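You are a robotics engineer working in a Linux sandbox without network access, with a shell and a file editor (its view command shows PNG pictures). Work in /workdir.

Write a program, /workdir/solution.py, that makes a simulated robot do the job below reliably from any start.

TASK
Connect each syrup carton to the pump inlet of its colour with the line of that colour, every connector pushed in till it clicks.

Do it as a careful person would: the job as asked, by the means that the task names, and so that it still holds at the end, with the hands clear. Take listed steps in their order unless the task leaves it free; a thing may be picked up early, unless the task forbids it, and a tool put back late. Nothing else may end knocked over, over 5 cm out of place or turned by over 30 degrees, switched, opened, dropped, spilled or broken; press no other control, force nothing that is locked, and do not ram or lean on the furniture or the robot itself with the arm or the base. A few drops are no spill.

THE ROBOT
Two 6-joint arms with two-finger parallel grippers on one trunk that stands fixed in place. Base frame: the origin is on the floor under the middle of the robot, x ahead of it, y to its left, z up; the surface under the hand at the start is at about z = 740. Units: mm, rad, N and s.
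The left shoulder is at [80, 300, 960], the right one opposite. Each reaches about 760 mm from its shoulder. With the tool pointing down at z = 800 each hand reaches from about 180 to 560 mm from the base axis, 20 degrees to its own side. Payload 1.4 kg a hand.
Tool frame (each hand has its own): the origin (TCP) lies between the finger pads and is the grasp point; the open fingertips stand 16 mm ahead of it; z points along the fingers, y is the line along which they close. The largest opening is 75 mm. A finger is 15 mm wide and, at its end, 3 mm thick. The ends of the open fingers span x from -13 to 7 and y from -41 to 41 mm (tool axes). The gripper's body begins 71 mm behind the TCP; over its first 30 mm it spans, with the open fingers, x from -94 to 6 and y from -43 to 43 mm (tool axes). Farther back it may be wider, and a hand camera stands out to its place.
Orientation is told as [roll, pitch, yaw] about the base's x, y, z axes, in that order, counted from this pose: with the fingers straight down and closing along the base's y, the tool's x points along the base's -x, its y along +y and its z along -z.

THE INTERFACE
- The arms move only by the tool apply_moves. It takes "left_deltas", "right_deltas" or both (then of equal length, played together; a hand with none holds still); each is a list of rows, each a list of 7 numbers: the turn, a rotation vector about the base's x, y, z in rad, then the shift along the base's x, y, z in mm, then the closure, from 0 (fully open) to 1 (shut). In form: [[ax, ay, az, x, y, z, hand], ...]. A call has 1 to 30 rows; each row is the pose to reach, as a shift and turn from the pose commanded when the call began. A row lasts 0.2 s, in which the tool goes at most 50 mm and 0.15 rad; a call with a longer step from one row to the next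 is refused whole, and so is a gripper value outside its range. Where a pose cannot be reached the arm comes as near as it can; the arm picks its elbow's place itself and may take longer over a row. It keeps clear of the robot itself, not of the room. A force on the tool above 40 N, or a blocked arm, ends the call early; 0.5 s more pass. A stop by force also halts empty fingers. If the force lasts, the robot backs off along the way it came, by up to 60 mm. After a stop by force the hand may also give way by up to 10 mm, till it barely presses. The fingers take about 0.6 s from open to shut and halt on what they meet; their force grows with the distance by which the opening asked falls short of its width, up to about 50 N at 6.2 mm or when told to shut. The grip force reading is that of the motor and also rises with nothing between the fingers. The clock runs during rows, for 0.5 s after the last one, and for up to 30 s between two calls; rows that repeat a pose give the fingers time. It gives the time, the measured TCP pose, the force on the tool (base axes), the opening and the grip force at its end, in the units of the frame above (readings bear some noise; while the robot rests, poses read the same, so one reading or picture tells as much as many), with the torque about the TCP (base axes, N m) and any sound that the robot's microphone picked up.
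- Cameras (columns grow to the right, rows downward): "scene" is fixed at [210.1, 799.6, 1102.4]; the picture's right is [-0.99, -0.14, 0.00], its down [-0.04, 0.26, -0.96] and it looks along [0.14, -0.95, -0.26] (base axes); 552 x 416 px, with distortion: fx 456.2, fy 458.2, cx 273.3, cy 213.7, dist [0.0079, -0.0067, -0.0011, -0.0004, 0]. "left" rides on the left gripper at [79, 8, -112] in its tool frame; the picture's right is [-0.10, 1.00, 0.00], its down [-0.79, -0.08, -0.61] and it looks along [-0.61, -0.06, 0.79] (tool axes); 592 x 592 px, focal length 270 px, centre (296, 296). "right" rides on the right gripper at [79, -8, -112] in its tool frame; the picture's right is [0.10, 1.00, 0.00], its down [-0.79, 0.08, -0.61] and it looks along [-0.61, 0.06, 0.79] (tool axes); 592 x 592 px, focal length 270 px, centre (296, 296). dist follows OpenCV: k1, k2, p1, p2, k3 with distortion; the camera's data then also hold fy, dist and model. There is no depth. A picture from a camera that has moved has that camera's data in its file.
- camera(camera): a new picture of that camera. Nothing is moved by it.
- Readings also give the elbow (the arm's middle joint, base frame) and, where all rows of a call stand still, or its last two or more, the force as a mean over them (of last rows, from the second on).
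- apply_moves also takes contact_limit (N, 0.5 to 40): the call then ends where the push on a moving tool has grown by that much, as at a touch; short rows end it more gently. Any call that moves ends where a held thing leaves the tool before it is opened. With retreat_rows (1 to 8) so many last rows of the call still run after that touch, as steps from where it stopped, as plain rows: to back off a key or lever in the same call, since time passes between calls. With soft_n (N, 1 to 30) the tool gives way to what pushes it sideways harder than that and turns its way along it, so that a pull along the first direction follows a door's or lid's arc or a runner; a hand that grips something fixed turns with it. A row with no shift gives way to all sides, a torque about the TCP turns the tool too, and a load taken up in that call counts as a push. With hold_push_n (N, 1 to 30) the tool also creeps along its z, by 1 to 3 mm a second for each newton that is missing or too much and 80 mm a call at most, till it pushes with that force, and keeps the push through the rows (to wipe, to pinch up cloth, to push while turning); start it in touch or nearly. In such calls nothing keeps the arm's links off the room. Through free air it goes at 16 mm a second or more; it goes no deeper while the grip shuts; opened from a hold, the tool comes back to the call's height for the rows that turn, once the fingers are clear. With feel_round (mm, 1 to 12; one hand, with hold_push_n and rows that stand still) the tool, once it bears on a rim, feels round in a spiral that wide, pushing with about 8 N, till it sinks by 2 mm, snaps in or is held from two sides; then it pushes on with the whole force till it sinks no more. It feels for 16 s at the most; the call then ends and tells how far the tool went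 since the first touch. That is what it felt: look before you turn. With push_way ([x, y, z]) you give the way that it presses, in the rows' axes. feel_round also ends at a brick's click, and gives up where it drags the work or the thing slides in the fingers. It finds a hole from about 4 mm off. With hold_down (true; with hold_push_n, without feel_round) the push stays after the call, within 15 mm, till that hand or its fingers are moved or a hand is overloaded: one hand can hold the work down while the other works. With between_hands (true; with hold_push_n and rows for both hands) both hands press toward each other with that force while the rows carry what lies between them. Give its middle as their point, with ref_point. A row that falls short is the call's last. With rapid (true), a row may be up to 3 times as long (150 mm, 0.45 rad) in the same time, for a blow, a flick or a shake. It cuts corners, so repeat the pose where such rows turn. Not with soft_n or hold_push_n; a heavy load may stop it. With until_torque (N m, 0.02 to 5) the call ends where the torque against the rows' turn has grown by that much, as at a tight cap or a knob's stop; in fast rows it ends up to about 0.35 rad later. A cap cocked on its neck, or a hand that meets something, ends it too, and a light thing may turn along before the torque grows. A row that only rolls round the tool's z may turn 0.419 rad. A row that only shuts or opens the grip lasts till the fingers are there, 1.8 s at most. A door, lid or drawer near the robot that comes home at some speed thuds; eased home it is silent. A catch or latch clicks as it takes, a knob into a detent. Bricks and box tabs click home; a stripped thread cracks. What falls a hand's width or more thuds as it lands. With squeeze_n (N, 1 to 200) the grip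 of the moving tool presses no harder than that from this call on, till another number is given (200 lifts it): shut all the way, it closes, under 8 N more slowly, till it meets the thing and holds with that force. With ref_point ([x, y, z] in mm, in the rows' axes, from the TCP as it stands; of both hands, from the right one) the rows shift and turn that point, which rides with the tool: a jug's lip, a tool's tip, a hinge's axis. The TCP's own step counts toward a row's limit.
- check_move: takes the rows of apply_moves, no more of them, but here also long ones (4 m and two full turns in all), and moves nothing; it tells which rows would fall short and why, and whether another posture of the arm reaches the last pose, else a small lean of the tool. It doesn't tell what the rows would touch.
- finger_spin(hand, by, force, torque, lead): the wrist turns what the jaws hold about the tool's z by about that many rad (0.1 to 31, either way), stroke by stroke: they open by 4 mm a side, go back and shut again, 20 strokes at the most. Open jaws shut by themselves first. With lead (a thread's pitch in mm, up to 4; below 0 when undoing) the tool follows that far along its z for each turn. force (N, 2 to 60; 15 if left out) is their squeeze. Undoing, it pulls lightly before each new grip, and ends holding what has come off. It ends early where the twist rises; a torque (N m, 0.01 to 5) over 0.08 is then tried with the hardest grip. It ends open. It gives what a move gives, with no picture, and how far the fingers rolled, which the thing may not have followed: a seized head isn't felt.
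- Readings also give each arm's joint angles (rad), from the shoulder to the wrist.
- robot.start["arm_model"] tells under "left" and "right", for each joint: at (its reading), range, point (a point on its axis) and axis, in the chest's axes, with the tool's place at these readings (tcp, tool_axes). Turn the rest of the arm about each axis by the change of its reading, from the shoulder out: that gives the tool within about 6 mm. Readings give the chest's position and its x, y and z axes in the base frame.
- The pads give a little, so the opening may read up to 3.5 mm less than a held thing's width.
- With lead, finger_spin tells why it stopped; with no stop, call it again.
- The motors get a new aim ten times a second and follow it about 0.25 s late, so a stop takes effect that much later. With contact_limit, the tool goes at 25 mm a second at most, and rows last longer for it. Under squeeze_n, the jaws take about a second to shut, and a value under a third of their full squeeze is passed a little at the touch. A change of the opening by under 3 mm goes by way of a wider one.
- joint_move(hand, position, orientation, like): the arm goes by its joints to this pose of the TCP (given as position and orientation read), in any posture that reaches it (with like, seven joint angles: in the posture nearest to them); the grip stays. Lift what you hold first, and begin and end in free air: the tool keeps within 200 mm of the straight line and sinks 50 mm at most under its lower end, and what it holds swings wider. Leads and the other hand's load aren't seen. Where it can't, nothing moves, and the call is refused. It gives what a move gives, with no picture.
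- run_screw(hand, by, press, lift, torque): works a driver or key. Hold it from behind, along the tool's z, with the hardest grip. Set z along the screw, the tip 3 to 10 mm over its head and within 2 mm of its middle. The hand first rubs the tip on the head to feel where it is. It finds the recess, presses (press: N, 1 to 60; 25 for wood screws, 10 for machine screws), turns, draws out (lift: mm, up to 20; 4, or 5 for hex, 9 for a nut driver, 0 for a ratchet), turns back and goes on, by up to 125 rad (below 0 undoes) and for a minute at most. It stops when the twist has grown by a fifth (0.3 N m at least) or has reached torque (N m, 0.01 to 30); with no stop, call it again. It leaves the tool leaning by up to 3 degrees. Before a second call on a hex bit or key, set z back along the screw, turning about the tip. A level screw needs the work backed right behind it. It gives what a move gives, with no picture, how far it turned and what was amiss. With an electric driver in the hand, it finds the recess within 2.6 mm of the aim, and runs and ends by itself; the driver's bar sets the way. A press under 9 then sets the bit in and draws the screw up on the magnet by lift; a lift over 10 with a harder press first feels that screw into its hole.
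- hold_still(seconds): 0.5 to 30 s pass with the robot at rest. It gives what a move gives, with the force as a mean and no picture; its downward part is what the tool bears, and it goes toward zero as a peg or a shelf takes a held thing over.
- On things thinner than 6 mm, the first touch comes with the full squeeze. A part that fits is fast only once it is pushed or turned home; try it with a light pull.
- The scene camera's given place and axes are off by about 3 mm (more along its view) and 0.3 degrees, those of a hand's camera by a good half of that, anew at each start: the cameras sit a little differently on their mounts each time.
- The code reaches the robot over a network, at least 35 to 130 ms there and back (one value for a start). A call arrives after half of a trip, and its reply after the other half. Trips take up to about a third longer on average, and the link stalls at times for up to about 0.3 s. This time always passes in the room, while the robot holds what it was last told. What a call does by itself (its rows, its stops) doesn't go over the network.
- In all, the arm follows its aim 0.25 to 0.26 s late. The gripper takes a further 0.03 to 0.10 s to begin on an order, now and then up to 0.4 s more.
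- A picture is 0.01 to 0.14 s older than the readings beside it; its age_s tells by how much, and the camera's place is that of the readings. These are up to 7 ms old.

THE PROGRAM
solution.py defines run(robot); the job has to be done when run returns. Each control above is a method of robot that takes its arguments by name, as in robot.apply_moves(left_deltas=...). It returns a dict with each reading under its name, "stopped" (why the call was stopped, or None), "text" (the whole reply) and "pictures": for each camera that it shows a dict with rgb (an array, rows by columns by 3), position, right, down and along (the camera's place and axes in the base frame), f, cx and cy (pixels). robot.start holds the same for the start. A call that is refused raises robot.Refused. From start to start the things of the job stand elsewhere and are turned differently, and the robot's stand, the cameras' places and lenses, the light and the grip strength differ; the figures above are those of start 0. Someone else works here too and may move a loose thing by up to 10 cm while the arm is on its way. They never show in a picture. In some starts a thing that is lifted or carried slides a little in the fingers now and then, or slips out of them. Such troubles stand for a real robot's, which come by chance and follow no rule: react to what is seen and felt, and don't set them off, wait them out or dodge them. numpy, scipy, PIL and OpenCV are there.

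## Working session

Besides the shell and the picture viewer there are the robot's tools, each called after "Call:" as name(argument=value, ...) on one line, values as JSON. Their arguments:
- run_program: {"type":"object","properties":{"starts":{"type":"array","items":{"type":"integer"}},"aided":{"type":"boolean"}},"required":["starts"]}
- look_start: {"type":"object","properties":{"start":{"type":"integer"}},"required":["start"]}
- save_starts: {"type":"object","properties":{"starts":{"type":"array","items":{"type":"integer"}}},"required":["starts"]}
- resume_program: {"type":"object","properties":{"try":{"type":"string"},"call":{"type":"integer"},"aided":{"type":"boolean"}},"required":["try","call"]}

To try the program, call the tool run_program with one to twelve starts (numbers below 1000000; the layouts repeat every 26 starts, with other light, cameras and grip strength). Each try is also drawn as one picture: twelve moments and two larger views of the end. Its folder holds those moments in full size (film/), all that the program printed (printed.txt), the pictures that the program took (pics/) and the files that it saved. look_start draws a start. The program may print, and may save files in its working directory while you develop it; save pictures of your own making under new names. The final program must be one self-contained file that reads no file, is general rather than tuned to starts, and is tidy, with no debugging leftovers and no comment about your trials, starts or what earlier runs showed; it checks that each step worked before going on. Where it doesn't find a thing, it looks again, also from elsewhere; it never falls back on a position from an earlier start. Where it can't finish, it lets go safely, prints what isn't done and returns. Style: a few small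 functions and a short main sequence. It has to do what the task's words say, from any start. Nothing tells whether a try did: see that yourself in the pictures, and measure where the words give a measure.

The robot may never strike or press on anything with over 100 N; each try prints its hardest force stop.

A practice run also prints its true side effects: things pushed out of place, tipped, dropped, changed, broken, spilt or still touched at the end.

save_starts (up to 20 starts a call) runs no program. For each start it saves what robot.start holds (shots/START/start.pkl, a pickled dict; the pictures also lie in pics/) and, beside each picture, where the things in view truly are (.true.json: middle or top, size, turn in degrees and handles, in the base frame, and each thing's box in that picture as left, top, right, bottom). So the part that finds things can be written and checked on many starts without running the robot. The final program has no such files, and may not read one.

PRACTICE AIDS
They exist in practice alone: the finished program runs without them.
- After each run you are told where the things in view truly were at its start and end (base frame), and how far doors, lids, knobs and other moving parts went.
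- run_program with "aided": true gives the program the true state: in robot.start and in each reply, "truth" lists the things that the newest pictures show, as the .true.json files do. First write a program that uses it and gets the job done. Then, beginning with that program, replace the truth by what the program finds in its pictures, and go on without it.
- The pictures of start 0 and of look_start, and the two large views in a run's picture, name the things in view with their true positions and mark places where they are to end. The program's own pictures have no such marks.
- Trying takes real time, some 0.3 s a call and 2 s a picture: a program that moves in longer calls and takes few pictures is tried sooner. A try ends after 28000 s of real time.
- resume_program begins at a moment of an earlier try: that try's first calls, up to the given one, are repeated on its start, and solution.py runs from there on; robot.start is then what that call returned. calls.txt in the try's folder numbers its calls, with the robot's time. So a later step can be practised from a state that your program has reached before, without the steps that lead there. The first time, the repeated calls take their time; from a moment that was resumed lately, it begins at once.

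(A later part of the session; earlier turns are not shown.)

Call:
run_program(starts=[234,235,236,237,238,239,240,241,242,243,244,245])

```text
start 234: the program ran to its end; ended at 509 s after 327 calls; force stops 0; side effects: none; picture: runs/038_start234/film.png
truly, at the start (base frame, mm): red syrup line middle [322.0, 296.0, 744.0]; red connector middle [431.0, 268.0, 748.0], turned 54.0 degrees; red connector middle [382.0, 200.0, 748.0], turned 54.0 degrees; green syrup line middle [308.0, -74.0, 744.0]; green connector middle [421.0, -86.0, 748.0], turned 62.0 degrees; green connector middle [382.0, -161.0, 748.0], turned 62.0 degrees; orange syrup line middle [262.0, 85.0, 744.0]; orange connector middle [365.0, 36.0, 748.0], turned 86.0 degrees; orange connector middle [370.0, 120.0, 748.0], turned 86.0 degrees; yellow syrup line middle [257.0, -291.0, 744.0]; yellow connector middle [357.0, -345.0, 748.0], turned 83.0 degrees; yellow connector middle [367.0, -261.0, 748.0], turned 83.0 degrees; orange syrup carton middle [552.0, -203.0, 820.0], turned -90.0 degrees; lime syrup carton middle [552.0, 163.0, 820.0], turned -90.0 degrees; tonic syrup carton middle [552.0, -315.0, 820.0], turned -90.0 degrees; cranberry syrup carton middle [551.0, 278.0, 820.0], turned -91.0 degrees
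truly, at the end (base frame, mm): red syrup line middle [383.0, 143.0, 780.0]; red connector middle [469.0, 277.0, 790.0], turned 92.0 degrees; red connector middle [468.0, 9.0, 790.0], turned 88.0 degrees; green syrup line middle [365.0, 114.0, 771.0]; green connector middle [469.0, 163.0, 790.0], turned 90.0 degrees; green connector middle [468.0, 64.0, 790.0], turned 90.0 degrees; orange syrup line middle [365.0, -153.0, 771.0]; orange connector middle [469.0, -203.0, 790.0], turned 90.0 degrees; orange connector middle [468.0, -104.0, 790.0], turned 90.0 degrees; yellow syrup line middle [381.0, -181.0, 780.0]; yellow connector middle [469.0, -314.0, 790.0], turned 87.0 degrees; yellow connector middle [468.0, -49.0, 790.0], turned 92.0 degrees; valve piston middle [377.0, -522.0, 768.0], turned 90.0 degrees; valve sleeve middle [272.0, -522.0, 760.0], turned 90.0 degrees; napkin caddy middle [417.0, 482.0, 758.0], turned -90.0 degrees; valve piston middle [377.0, -577.0, 768.0], turned 90.0 degrees
All eight connectors clicked in.

start 235: the program ran to its end; ended at 631 s after 381 calls; force stops 0; side effects: none; picture: runs/038_start235/film.png
truly, at the start (base frame, mm): red syrup line middle [277.0, 145.0, 743.0]; red connector middle [334.0, 244.0, 748.0], turned 129.0 degrees; red connector middle [386.0, 178.0, 748.0], turned 129.0 degrees; green syrup line middle [319.0, -45.0, 744.0]; green connector middle [428.0, -13.0, 748.0], turned 85.0 degrees; green connector middle [421.0, -96.0, 748.0], turned 85.0 degrees; orange syrup line middle [367.0, 28.0, 752.0]; orange connector middle [483.0, 46.0, 748.0], turned 122.0 degrees; orange connector middle [439.0, 117.0, 748.0], turned 121.0 degrees; yellow syrup line middle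 [311.0, -223.0, 744.0]; yellow connector middle [384.0, -310.0, 748.0], turned 62.0 degrees; yellow connector middle [424.0, -236.0, 748.0], turned 62.0 degrees; lime syrup carton middle [586.0, 150.0, 820.0], turned -88.0 degrees; orange syrup carton middle [602.0, -203.0, 820.0], turned -90.0 degrees; cranberry syrup carton middle [596.0, 288.0, 820.0], turned -87.0 degrees
truly, at the end (base frame, mm): red syrup line middle [436.0, 148.0, 781.0]; red connector middle [519.0, 289.0, 790.0], turned 93.0 degrees; red connector middle [518.0, 8.0, 790.0], turned 89.0 degrees; green syrup line middle [415.0, 109.0, 771.0]; green connector middle [519.0, 154.0, 790.0], turned 91.0 degrees; green connector middle [518.0, 64.0, 790.0], turned 90.0 degrees; orange syrup line middle [411.0, -150.0, 775.0]; orange connector middle [519.0, -203.0, 789.0], turned 90.0 degrees; orange connector middle [518.0, -104.0, 790.0], turned 90.0 degrees; yellow syrup line middle [431.0, -182.0, 786.0]; yellow connector middle [519.0, -314.0, 790.0], turned 88.0 degrees; yellow connector middle [518.0, -49.0, 790.0], turned 92.0 degrees; valve sleeve middle [322.0, -522.0, 760.0], turned 90.0 degrees; valve piston middle [427.0, -522.0, 768.0], turned 90.0 degrees; valve sleeve middle [322.0, -577.0, 760.0], turned 90.0 degrees; napkin caddy middle [467.0, 482.0, 758.0], turned -90.0 degrees
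All eight connectors clicked in.

start 236: the program ran to its end; ended at 500 s after 337 calls; force stops 0; side effects: none; picture: runs/038_start236/film.png
truly, at the start (base frame, mm): red syrup line middle [318.0, 182.0, 744.0]; red connector middle [416.0, 238.0, 748.0], turned 98.0 degrees; red connector middle [428.0, 155.0, 748.0], turned 98.0 degrees; green syrup line middle [293.0, -122.0, 745.0]; green connector middle [410.0, -112.0, 749.0], turned 75.0 degrees; green connector middle [379.0, -196.0, 748.0], turned 72.0 degrees; orange syrup line middle [286.0, -14.0, 746.0]; orange connector middle [397.0, -9.0, 748.0], turned 114.0 degrees; orange connector middle [368.0, 65.0, 748.0], turned 113.0 degrees; yellow syrup line middle [244.0, -335.0, 744.0]; yellow connector middle [356.0, -312.0, 748.0], turned 123.0 degrees; yellow connector middle [310.0, -242.0, 748.0], turned 123.0 degrees; orange syrup carton middle [552.0, -203.0, 820.0], turned -90.0 degrees; tonic syrup carton middle [552.0, -315.0, 820.0], turned -90.0 degrees; lime syrup carton middle [552.0, 163.0, 820.0], turned -90.0 degrees; cranberry syrup carton middle [552.0, 275.0, 820.0], turned -90.0 degrees
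truly, at the end (base frame, mm): red syrup line middle [382.0, 141.0, 780.0]; red connector middle [469.0, 275.0, 790.0], turned 92.0 degrees; red connector middle [468.0, 8.0, 790.0], turned 90.0 degrees; green syrup line middle [365.0, 114.0, 771.0]; green connector middle [469.0, 164.0, 790.0], turned 90.0 degrees; green connector middle [468.0, 64.0, 790.0], turned 90.0 degrees; orange syrup line middle [365.0, -153.0, 772.0]; orange connector middle [469.0, -203.0, 790.0], turned 90.0 degrees; orange connector middle [468.0, -104.0, 790.0], turned 90.0 degrees; yellow syrup line middle [382.0, -181.0, 781.0]; yellow connector middle [469.0, -314.0, 790.0], turned 88.0 degrees; yellow connector middle [468.0, -48.0, 790.0], turned 91.0 degrees; valve piston middle [377.0, -522.0, 768.0], turned 90.0 degrees; valve sleeve middle [272.0, -522.0, 760.0], turned 90.0 degrees; napkin caddy middle [417.0, 482.0, 758.0], turned -90.0 degrees; valve piston middle [377.0, -577.0, 768.0], turned 90.0 degrees
All eight connectors clicked in.

start 237: the program ran to its end; ended at 499 s after 317 calls; force stops 0; side effects: none; picture: runs/038_start237/film.png
truly, at the start (base frame, mm): red syrup line middle [310.0, 231.0, 746.0]; red connector middle [428.0, 268.0, 748.0], turned 91.0 degrees; red connector middle [401.0, 188.0, 748.0], turned 91.0 degrees; green syrup line middle [357.0, -78.0, 744.0]; green connector middle [450.0, -12.0, 748.0], turned 104.0 degrees; green connector middle [470.0, -94.0, 748.0], turned 104.0 degrees; orange syrup line middle [306.0, 108.0, 745.0]; orange connector middle [412.0, 52.0, 748.0], turned 80.0 degrees; orange connector middle [401.0, 115.0, 749.0], turned 68.0 degrees; yellow syrup line middle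 [293.0, -315.0, 744.0]; yellow connector middle [407.0, -307.0, 748.0], turned 116.0 degrees; yellow connector middle [370.0, -232.0, 748.0], turned 116.0 degrees; orange syrup carton middle [584.0, -194.0, 820.0], turned -87.0 degrees; lime syrup carton middle [593.0, 150.0, 820.0], turned -89.0 degrees; tonic syrup carton middle [602.0, -315.0, 820.0], turned -90.0 degrees; cranberry syrup carton middle [588.0, 282.0, 820.0], turned -90.0 degrees
truly, at the end (base frame, mm): red syrup line middle [434.0, 143.0, 781.0]; red connector middle [519.0, 281.0, 790.0], turned 92.0 degrees; red connector middle [518.0, 8.0, 790.0], turned 89.0 degrees; green syrup line middle [415.0, 108.0, 771.0]; green connector middle [519.0, 152.0, 790.0], turned 91.0 degrees; green connector middle [518.0, 64.0, 790.0], turned 90.0 degrees; orange syrup line middle [415.0, -147.0, 770.0]; orange connector middle [520.0, -192.0, 790.0], turned 90.0 degrees; orange connector middle [518.0, -104.0, 790.0], turned 90.0 degrees; yellow syrup line middle [432.0, -182.0, 780.0]; yellow connector middle [519.0, -314.0, 790.0], turned 88.0 degrees; yellow connector middle [518.0, -48.0, 790.0], turned 91.0 degrees; valve sleeve middle [322.0, -522.0, 760.0], turned 90.0 degrees; valve piston middle [427.0, -522.0, 768.0], turned 90.0 degrees; valve sleeve middle [322.0, -577.0, 760.0], turned 90.0 degrees; napkin caddy middle [467.0, 482.0, 758.0], turned -90.0 degrees
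All eight connectors clicked in.

start 238: the program ran to its end; ended at 536 s after 332 calls; force stops 2, the hardest at 41 N; side effects: none; picture: runs/038_start238/film.png
truly, at the start (base frame, mm): red syrup line middle [340.0, 204.0, 744.0]; red connector middle [439.0, 260.0, 748.0], turned 98.0 degrees; red connector middle [450.0, 177.0, 748.0], turned 98.0 degrees; green syrup line middle [318.0, -105.0, 744.0]; green connector middle [430.0, -88.0, 748.0], turned 77.0 degrees; green connector middle [411.0, -170.0, 748.0], turned 77.0 degrees; orange syrup line middle [325.0, 51.0, 744.0]; orange connector middle [436.0, 28.0, 748.0], turned 100.0 degrees; orange connector middle [422.0, 110.0, 748.0], turned 100.0 degrees; yellow syrup line middle [317.0, -273.0, 744.0]; yellow connector middle [406.0, -344.0, 748.0], turned 73.0 degrees; yellow connector middle [430.0, -264.0, 748.0], turned 73.0 degrees; valve sleeve middle [322.0, -522.0, 760.0], turned 90.0 degrees; valve sleeve middle [322.0, -577.0, 760.0], turned 90.0 degrees; valve piston middle [427.0, -522.0, 768.0], turned 90.0 degrees; valve sleeve middle [322.0, -632.0, 760.0], turned 90.0 degrees
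truly, at the end (base frame, mm): red syrup line middle [434.0, 144.0, 781.0]; red connector middle [519.0, 280.0, 790.0], turned 92.0 degrees; red connector middle [518.0, 8.0, 790.0], turned 89.0 degrees; green syrup line middle [415.0, 114.0, 771.0]; green connector middle [519.0, 163.0, 790.0], turned 90.0 degrees; green connector middle [518.0, 64.0, 790.0], turned 89.0 degrees; orange syrup line middle [415.0, -148.0, 771.0]; orange connector middle [519.0, -192.0, 790.0], turned 90.0 degrees; orange connector middle [518.0, -104.0, 790.0], turned 90.0 degrees; yellow syrup line middle [436.0, -188.0, 781.0]; yellow connector middle [519.0, -329.0, 790.0], turned 88.0 degrees; yellow connector middle [518.0, -48.0, 790.0], turned 91.0 degrees; valve sleeve middle [322.0, -522.0, 760.0], turned 90.0 degrees; valve piston middle [427.0, -522.0, 768.0], turned 90.0 degrees; valve sleeve middle [322.0, -577.0, 760.0], turned 90.0 degrees; valve piston middle [427.0, -577.0, 768.0], turned 90.0 degrees
All eight connectors clicked in.

start 239: the program ran to its end; ended at 505 s after 322 calls; force stops 0; side effects: none; picture: runs/038_start239/film.png
truly, at the start (base frame, mm): red syrup line middle [260.0, 153.0, 743.0]; red connector middle [326.0, 246.0, 748.0], turned 123.0 degrees; red connector middle [372.0, 175.0, 748.0], turned 123.0 degrees; green syrup line middle [348.0, -127.0, 744.0]; green connector middle [460.0, -109.0, 748.0], turned 77.0 degrees; green connector middle [441.0, -191.0, 748.0], turned 77.0 degrees; orange syrup line middle [348.0, 26.0, 744.0]; orange connector middle [459.0, 1.0, 748.0], turned 99.0 degrees; orange connector middle [446.0, 84.0, 748.0], turned 99.0 degrees; yellow syrup line middle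 [329.0, -286.0, 744.0]; yellow connector middle [436.0, -323.0, 748.0], turned 93.0 degrees; yellow connector middle [432.0, -239.0, 748.0], turned 93.0 degrees; valve sleeve middle [322.0, -522.0, 760.0], turned 90.0 degrees; valve sleeve middle [322.0, -577.0, 760.0], turned 90.0 degrees; valve piston middle [427.0, -522.0, 768.0], turned 90.0 degrees; valve sleeve middle [322.0, -632.0, 760.0], turned 90.0 degrees
truly, at the end (base frame, mm): red syrup line middle [432.0, 141.0, 780.0]; red connector middle [519.0, 274.0, 790.0], turned 92.0 degrees; red connector middle [518.0, 9.0, 790.0], turned 89.0 degrees; green syrup line middle [415.0, 114.0, 770.0]; green connector middle [519.0, 163.0, 790.0], turned 90.0 degrees; green connector middle [518.0, 64.0, 790.0], turned 90.0 degrees; orange syrup line middle [415.0, -153.0, 771.0]; orange connector middle [519.0, -203.0, 790.0], turned 90.0 degrees; orange connector middle [518.0, -104.0, 790.0], turned 89.0 degrees; yellow syrup line middle [432.0, -181.0, 780.0]; yellow connector middle [519.0, -314.0, 790.0], turned 88.0 degrees; yellow connector middle [518.0, -48.0, 790.0], turned 91.0 degrees; valve sleeve middle [322.0, -522.0, 760.0], turned 90.0 degrees; valve piston middle [427.0, -522.0, 768.0], turned 90.0 degrees; valve sleeve middle [322.0, -577.0, 760.0], turned 90.0 degrees; napkin caddy middle [467.0, 482.0, 758.0], turned -90.0 degrees
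All eight connectors clicked in.

start 240: the program ran to its end; ended at 514 s after 330 calls; force stops 0; side effects: none; picture: runs/038_start240/film.png
truly, at the start (base frame, mm): red syrup line middle [258.0, 183.0, 743.0]; red connector middle [336.0, 260.0, 748.0], turned 112.0 degrees; red connector middle [373.0, 191.0, 749.0], turned 114.0 degrees; green syrup line middle [291.0, -34.0, 744.0]; green connector middle [403.0, -15.0, 748.0], turned 78.0 degrees; green connector middle [385.0, -98.0, 748.0], turned 78.0 degrees; orange syrup line middle [350.0, 166.0, 744.0]; orange connector middle [432.0, 88.0, 748.0], turned 69.0 degrees; orange connector middle [463.0, 166.0, 748.0], turned 68.0 degrees; yellow syrup line middle [357.0, -255.0, 744.0]; yellow connector middle [469.0, -277.0, 748.0], turned 101.0 degrees; yellow connector middle [454.0, -194.0, 748.0], turned 101.0 degrees; valve sleeve middle [322.0, -522.0, 760.0], turned 90.0 degrees; valve sleeve middle [322.0, -577.0, 760.0], turned 90.0 degrees; valve piston middle [427.0, -522.0, 768.0], turned 90.0 degrees; valve sleeve middle [322.0, -632.0, 760.0], turned 90.0 degrees
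truly, at the end (base frame, mm): red syrup line middle [431.0, 140.0, 780.0]; red connector middle [519.0, 274.0, 790.0], turned 94.0 degrees; red connector middle [518.0, 8.0, 790.0], turned 89.0 degrees; green syrup line middle [415.0, 112.0, 771.0]; green connector middle [519.0, 160.0, 790.0], turned 90.0 degrees; green connector middle [518.0, 64.0, 790.0], turned 90.0 degrees; orange syrup line middle [414.0, -152.0, 769.0]; orange connector middle [517.0, -204.0, 789.0], turned 89.0 degrees; orange connector middle [518.0, -104.0, 789.0], turned 89.0 degrees; yellow syrup line middle [432.0, -182.0, 779.0]; yellow connector middle [519.0, -314.0, 790.0], turned 88.0 degrees; yellow connector middle [518.0, -49.0, 790.0], turned 91.0 degrees; valve sleeve middle [322.0, -522.0, 760.0], turned 90.0 degrees; valve piston middle [427.0, -522.0, 768.0], turned 90.0 degrees; napkin caddy middle [467.0, 482.0, 758.0], turned -90.0 degrees; valve sleeve middle [322.0, -577.0, 760.0], turned 90.0 degrees
All eight connectors clicked in.

start 241: the program ran to its end; ended at 493 s after 322 calls; force stops 0; side effects: none; picture: runs/038_start241/film.png
truly, at the start (base frame, mm): red syrup line middle [267.0, 245.0, 743.0]; red connector middle [380.0, 242.0, 748.0], turned 67.0 degrees; red connector middle [347.0, 165.0, 748.0], turned 67.0 degrees; green syrup line middle [315.0, -136.0, 746.0]; green connector middle [407.0, -71.0, 748.0], turned 104.0 degrees; green connector middle [427.0, -146.0, 748.0], turned 106.0 degrees; orange syrup line middle [370.0, 85.0, 744.0]; orange connector middle [463.0, 24.0, 748.0], turned 76.0 degrees; orange connector middle [484.0, 106.0, 748.0], turned 75.0 degrees; yellow syrup line middle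 [280.0, -202.0, 744.0]; yellow connector middle [353.0, -285.0, 748.0], turned 64.0 degrees; yellow connector middle [394.0, -216.0, 749.0], turned 62.0 degrees; orange syrup carton middle [602.0, -203.0, 820.0], turned -90.0 degrees; tonic syrup carton middle [602.0, -315.0, 820.0], turned -90.0 degrees; lime syrup carton middle [602.0, 163.0, 820.0], turned -90.0 degrees; cranberry syrup carton middle [602.0, 275.0, 820.0], turned -90.0 degrees
truly, at the end (base frame, mm): red syrup line middle [432.0, 140.0, 780.0]; red connector middle [519.0, 274.0, 790.0], turned 93.0 degrees; red connector middle [518.0, 8.0, 790.0], turned 90.0 degrees; green syrup line middle [415.0, 113.0, 771.0]; green connector middle [519.0, 164.0, 790.0], turned 90.0 degrees; green connector middle [518.0, 64.0, 790.0], turned 90.0 degrees; orange syrup line middle [415.0, -159.0, 771.0]; orange connector middle [520.0, -203.0, 790.0], turned 90.0 degrees; orange connector middle [518.0, -104.0, 790.0], turned 90.0 degrees; yellow syrup line middle [431.0, -181.0, 780.0]; yellow connector middle [519.0, -314.0, 790.0], turned 88.0 degrees; yellow connector middle [518.0, -48.0, 790.0], turned 92.0 degrees; valve sleeve middle [322.0, -522.0, 760.0], turned 90.0 degrees; valve piston middle [427.0, -522.0, 768.0], turned 90.0 degrees; valve sleeve middle [322.0, -577.0, 760.0], turned 90.0 degrees; napkin caddy middle [467.0, 482.0, 758.0], turned -90.0 degrees
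All eight connectors clicked in.

start 242: the program ran to its end; ended at 525 s after 343 calls; force stops 0; side effects: none; picture: runs/038_start242/film.png
truly, at the start (base frame, mm): red syrup line middle [335.0, 257.0, 744.0]; red connector middle [435.0, 310.0, 748.0], turned 96.0 degrees; red connector middle [444.0, 227.0, 748.0], turned 96.0 degrees; green syrup line middle [331.0, -32.0, 745.0]; green connector middle [431.0, 19.0, 749.0], turned 94.0 degrees; green connector middle [442.0, -72.0, 748.0], turned 91.0 degrees; orange syrup line middle [332.0, 77.0, 746.0]; orange connector middle [444.0, 68.0, 748.0], turned 108.0 degrees; orange connector middle [420.0, 156.0, 748.0], turned 112.0 degrees; yellow syrup line middle [349.0, -250.0, 744.0]; yellow connector middle [459.0, -221.0, 748.0], turned 127.0 degrees; yellow connector middle [409.0, -154.0, 748.0], turned 127.0 degrees; valve piston middle [427.0, -472.0, 768.0], turned 90.0 degrees; tonic syrup carton middle [602.0, -265.0, 820.0], turned -90.0 degrees; valve sleeve middle [322.0, -472.0, 760.0], turned 90.0 degrees; valve piston middle [427.0, -527.0, 768.0], turned 90.0 degrees
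truly, at the end (base frame, mm): red syrup line middle [432.0, 191.0, 779.0]; red connector middle [519.0, 324.0, 790.0], turned 92.0 degrees; red connector middle [518.0, 58.0, 790.0], turned 89.0 degrees; green syrup line middle [414.0, 158.0, 770.0]; green connector middle [518.0, 201.0, 789.0], turned 90.0 degrees; green connector middle [518.0, 114.0, 790.0], turned 90.0 degrees; orange syrup line middle [415.0, -103.0, 771.0]; orange connector middle [519.0, -153.0, 790.0], turned 90.0 degrees; orange connector middle [518.0, -54.0, 790.0], turned 90.0 degrees; yellow syrup line middle [431.0, -132.0, 780.0]; yellow connector middle [519.0, -264.0, 790.0], turned 88.0 degrees; yellow connector middle [518.0, 1.0, 790.0], turned 92.0 degrees; valve sleeve middle [322.0, -472.0, 760.0], turned 90.0 degrees; valve sleeve middle [322.0, -527.0, 760.0], turned 90.0 degrees; valve piston middle [427.0, -472.0, 768.0], turned 90.0 degrees; valve piston middle [427.0, -527.0, 768.0], turned 90.0 degrees
the orange connector does not reach its port
All eight connectors clicked in.

start 243: the program ran to its end; ended at 601 s after 382 calls; force stops 0; side effects: none; picture: runs/038_start243/film.png
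truly, at the start (base frame, mm): red syrup line middle [227.0, 54.0, 743.0]; red connector middle [322.0, 117.0, 748.0], turned 102.0 degrees; red connector middle [339.0, 34.0, 748.0], turned 102.0 degrees; green syrup line middle [308.0, -155.0, 744.0]; green connector middle [417.0, -141.0, 749.0], turned 73.0 degrees; green connector middle [402.0, -226.0, 748.0], turned 74.0 degrees; orange syrup line middle [338.0, -69.0, 746.0]; orange connector middle [450.0, -69.0, 748.0], turned 112.0 degrees; orange connector middle [421.0, 9.0, 748.0], turned 112.0 degrees; yellow syrup line middle [254.0, -323.0, 744.0]; yellow connector middle [345.0, -391.0, 748.0], turned 75.0 degrees; yellow connector middle [367.0, -310.0, 748.0], turned 75.0 degrees; cranberry syrup carton middle [539.0, 231.0, 820.0], turned -86.0 degrees; napkin caddy middle [417.0, 432.0, 758.0], turned -90.0 degrees; orange syrup carton middle [538.0, -246.0, 820.0], turned -86.0 degrees; lime syrup carton middle [552.0, 113.0, 820.0], turned -90.0 degrees
truly, at the end (base frame, mm): red syrup line middle [385.0, 97.0, 781.0]; red connector middle [469.0, 236.0, 790.0], turned 93.0 degrees; red connector middle [468.0, -41.0, 790.0], turned 89.0 degrees; green syrup line middle [364.0, 65.0, 771.0]; green connector middle [467.0, 116.0, 790.0], turned 90.0 degrees; green connector middle [468.0, 14.0, 790.0], turned 90.0 degrees; orange syrup line middle [364.0, -197.0, 770.0]; orange connector middle [466.0, -242.0, 789.0], turned 90.0 degrees; orange connector middle [468.0, -154.0, 790.0], turned 89.0 degrees; yellow syrup line middle [382.0, -231.0, 779.0]; yellow connector middle [469.0, -364.0, 790.0], turned 88.0 degrees; yellow connector middle [468.0, -98.0, 790.0], turned 92.0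 degrees; napkin caddy middle [417.0, 432.0, 758.0], turned -90.0 degrees; valve sleeve middle [272.0, -572.0, 760.0], turned 90.0 degrees; valve piston middle [377.0, -572.0, 768.0], turned 90.0 degrees; tonic syrup carton middle [553.0, -365.0, 820.0], turned -90.0 degrees
All eight connectors clicked in.

start 244: the program ran to its end; ended at 510 s after 331 calls; force stops 2, the hardest at 40 N; side effects: none; picture: runs/038_start244/film.png
truly, at the start (base frame, mm): red syrup line middle [373.0, 408.0, 744.0]; red connector middle [485.0, 390.0, 748.0], turned 59.0 degrees; red connector middle [442.0, 318.0, 748.0], turned 59.0 degrees; green syrup line middle [361.0, 19.0, 748.0]; green connector middle [450.0, 87.0, 748.0], turned 105.0 degrees; green connector middle [475.0, 6.0, 748.0], turned 105.0 degrees; orange syrup line middle [330.0, 147.0, 745.0]; orange connector middle [442.0, 124.0, 750.0], turned 101.0 degrees; orange connector middle [425.0, 218.0, 748.0], turned 105.0 degrees; yellow syrup line middle [318.0, -228.0, 744.0]; yellow connector middle [428.0, -199.0, 748.0], turned 126.0 degrees; yellow connector middle [379.0, -131.0, 748.0], turned 126.0 degrees; valve piston middle [427.0, -422.0, 768.0], turned 90.0 degrees; valve sleeve middle [322.0, -422.0, 760.0], turned 90.0 degrees; valve piston middle [427.0, -477.0, 768.0], turned 90.0 degrees; tonic syrup carton middle [584.0, -212.0, 820.0], turned -90.0 degrees
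truly, at the end (base frame, mm): red syrup line middle [434.0, 245.0, 780.0]; red connector middle [519.0, 383.0, 790.0], turned 94.0 degrees; red connector middle [518.0, 109.0, 790.0], turned 88.0 degrees; green syrup line middle [415.0, 211.0, 770.0]; green connector middle [519.0, 257.0, 790.0], turned 90.0 degrees; green connector middle [518.0, 164.0, 789.0], turned 89.0 degrees; orange syrup line middle [414.0, -51.0, 770.0]; orange connector middle [518.0, -99.0, 790.0], turned 89.0 degrees; orange connector middle [518.0, -4.0, 790.0], turned 90.0 degrees; yellow syrup line middle [430.0, -80.0, 779.0]; yellow connector middle [517.0, -213.0, 790.0], turned 87.0 degrees; yellow connector middle [518.0, 51.0, 790.0], turned 92.0 degrees; valve sleeve middle [322.0, -422.0, 760.0], turned 90.0 degrees; valve sleeve middle [322.0, -477.0, 760.0], turned 90.0 degrees; valve piston middle [427.0, -422.0, 768.0], turned 90.0 degrees; valve sleeve middle [322.0, -532.0, 760.0], turned 90.0 degrees
All eight connectors clicked in.

start 245: the program ran to its end; ended at 519 s after 322 calls; force stops 0; side effects: none; picture: runs/038_start245/film.png
truly, at the start (base frame, mm): red syrup line middle [351.0, 193.0, 744.0]; red connector middle [461.0, 220.0, 748.0], turned 82.0 degrees; red connector middle [450.0, 137.0, 748.0], turned 82.0 degrees; green syrup line middle [304.0, -152.0, 744.0]; green connector middle [390.0, -78.0, 748.0], turned 109.0 degrees; green connector middle [418.0, -157.0, 748.0], turned 109.0 degrees; orange syrup line middle [337.0, 20.0, 744.0]; orange connector middle [450.0, 8.0, 748.0], turned 105.0 degrees; orange connector middle [428.0, 89.0, 748.0], turned 105.0 degrees; yellow syrup line middle [358.0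, -310.0, 744.0]; yellow connector middle [471.0, -317.0, 748.0], turned 108.0 degrees; yellow connector middle [445.0, -237.0, 748.0], turned 108.0 degrees; napkin caddy middle [467.0, 432.0, 758.0], turned -90.0 degrees; cranberry syrup carton middle [602.0, 225.0, 820.0], turned -90.0 degrees; orange syrup carton middle [600.0, -246.0, 820.0], turned -93.0 degrees; lime syrup carton middle [602.0, 113.0, 820.0], turned -90.0 degrees
truly, at the end (base frame, mm): red syrup line middle [432.0, 91.0, 780.0]; red connector middle [519.0, 224.0, 790.0], turned 93.0 degrees; red connector middle [518.0, -42.0, 790.0], turned 89.0 degrees; green syrup line middle [415.0, 65.0, 771.0]; green connector middle [519.0, 115.0, 790.0], turned 90.0 degrees; green connector middle [518.0, 14.0, 790.0], turned 90.0 degrees; orange syrup line middle [415.0, -200.0, 771.0]; orange connector middle [519.0, -249.0, 790.0], turned 89.0 degrees; orange connector middle [518.0, -154.0, 790.0], turned 90.0 degrees; yellow syrup line middle [434.0, -235.0, 781.0]; yellow connector middle [519.0, -371.0, 790.0], turned 88.0 degrees; yellow connector middle [518.0, -98.0, 790.0], turned 91.0 degrees; napkin caddy middle [467.0, 432.0, 758.0], turned -90.0 degrees; valve sleeve middle [322.0, -572.0, 760.0], turned 90.0 degrees; valve piston middle [427.0, -572.0, 768.0], turned 90.0 degrees; valve sleeve middle [322.0, -627.0, 760.0], turned 90.0 degrees
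All eight connectors clicked in.
```

```bash
cd /workdir && cp solution.py dev/solution_038.py; ls runs/038_start243; tail -5 runs/038_start243/calls.txt; grep -ci click runs/038_start2*/calls.txt; cat dev/t30.py
```

```text
calls.txt
film
film.png
pics
printed.txt
solution.py
378 593.0 s camera
379 595.8 s apply_moves
380 598.1 s apply_moves
381 598.2 s camera
382 600.5 s apply_moves
runs/038_start234/calls.txt:0
runs/038_start235/calls.txt:0
runs/038_start236/calls.txt:0
runs/038_start237/calls.txt:0
runs/038_start238/calls.txt:0
runs/038_start239/calls.txt:0
runs/038_start240/calls.txt:0
runs/038_start241/calls.txt:0
runs/038_start242/calls.txt:0
runs/038_start243/calls.txt:0
runs/038_start244/calls.txt:0
runs/038_start245/calls.txt:0
# final depth of each carton connector relative to its carton (home = -14)
import sys,glob,pickle,numpy as np
N={'cranberry':'red','lime':'green','orange':'orange','tonic':'yellow'}
for run in sys.argv[1:]:
  for d in sorted(glob.glob(f'runs/{run}_*')):
    L=pickle.load(open(d+'/log.pkl','rb')); out={}
    for n,name,kw,r in L:
        T=r.get('truth') or []
        for k,c in N.items():
            box=[t for t in T if t['name']==k+' syrup carton']
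            if not box: continue
            b=box[0]; a=np.radians(b['yaw']+90); ax=np.array([np.cos(a),np.sin(a),0]); port=np.array(b['centre'])-70*ax
            for t in T:
                if t['name']==c+' connector' and abs(t['centre'][2]-790)<5 and abs(t['centre'][1]-port[1])<8 and (np.array(t['centre'])-port)@ax>-24:
                    out.setdefault(c,[]).append((np.array(t['centre'])-port)@ax)
    print(d[5:],{c:(round(float(np.max(v)),1),round(float(v[-1]),1)) for c,v in out.items()})
```

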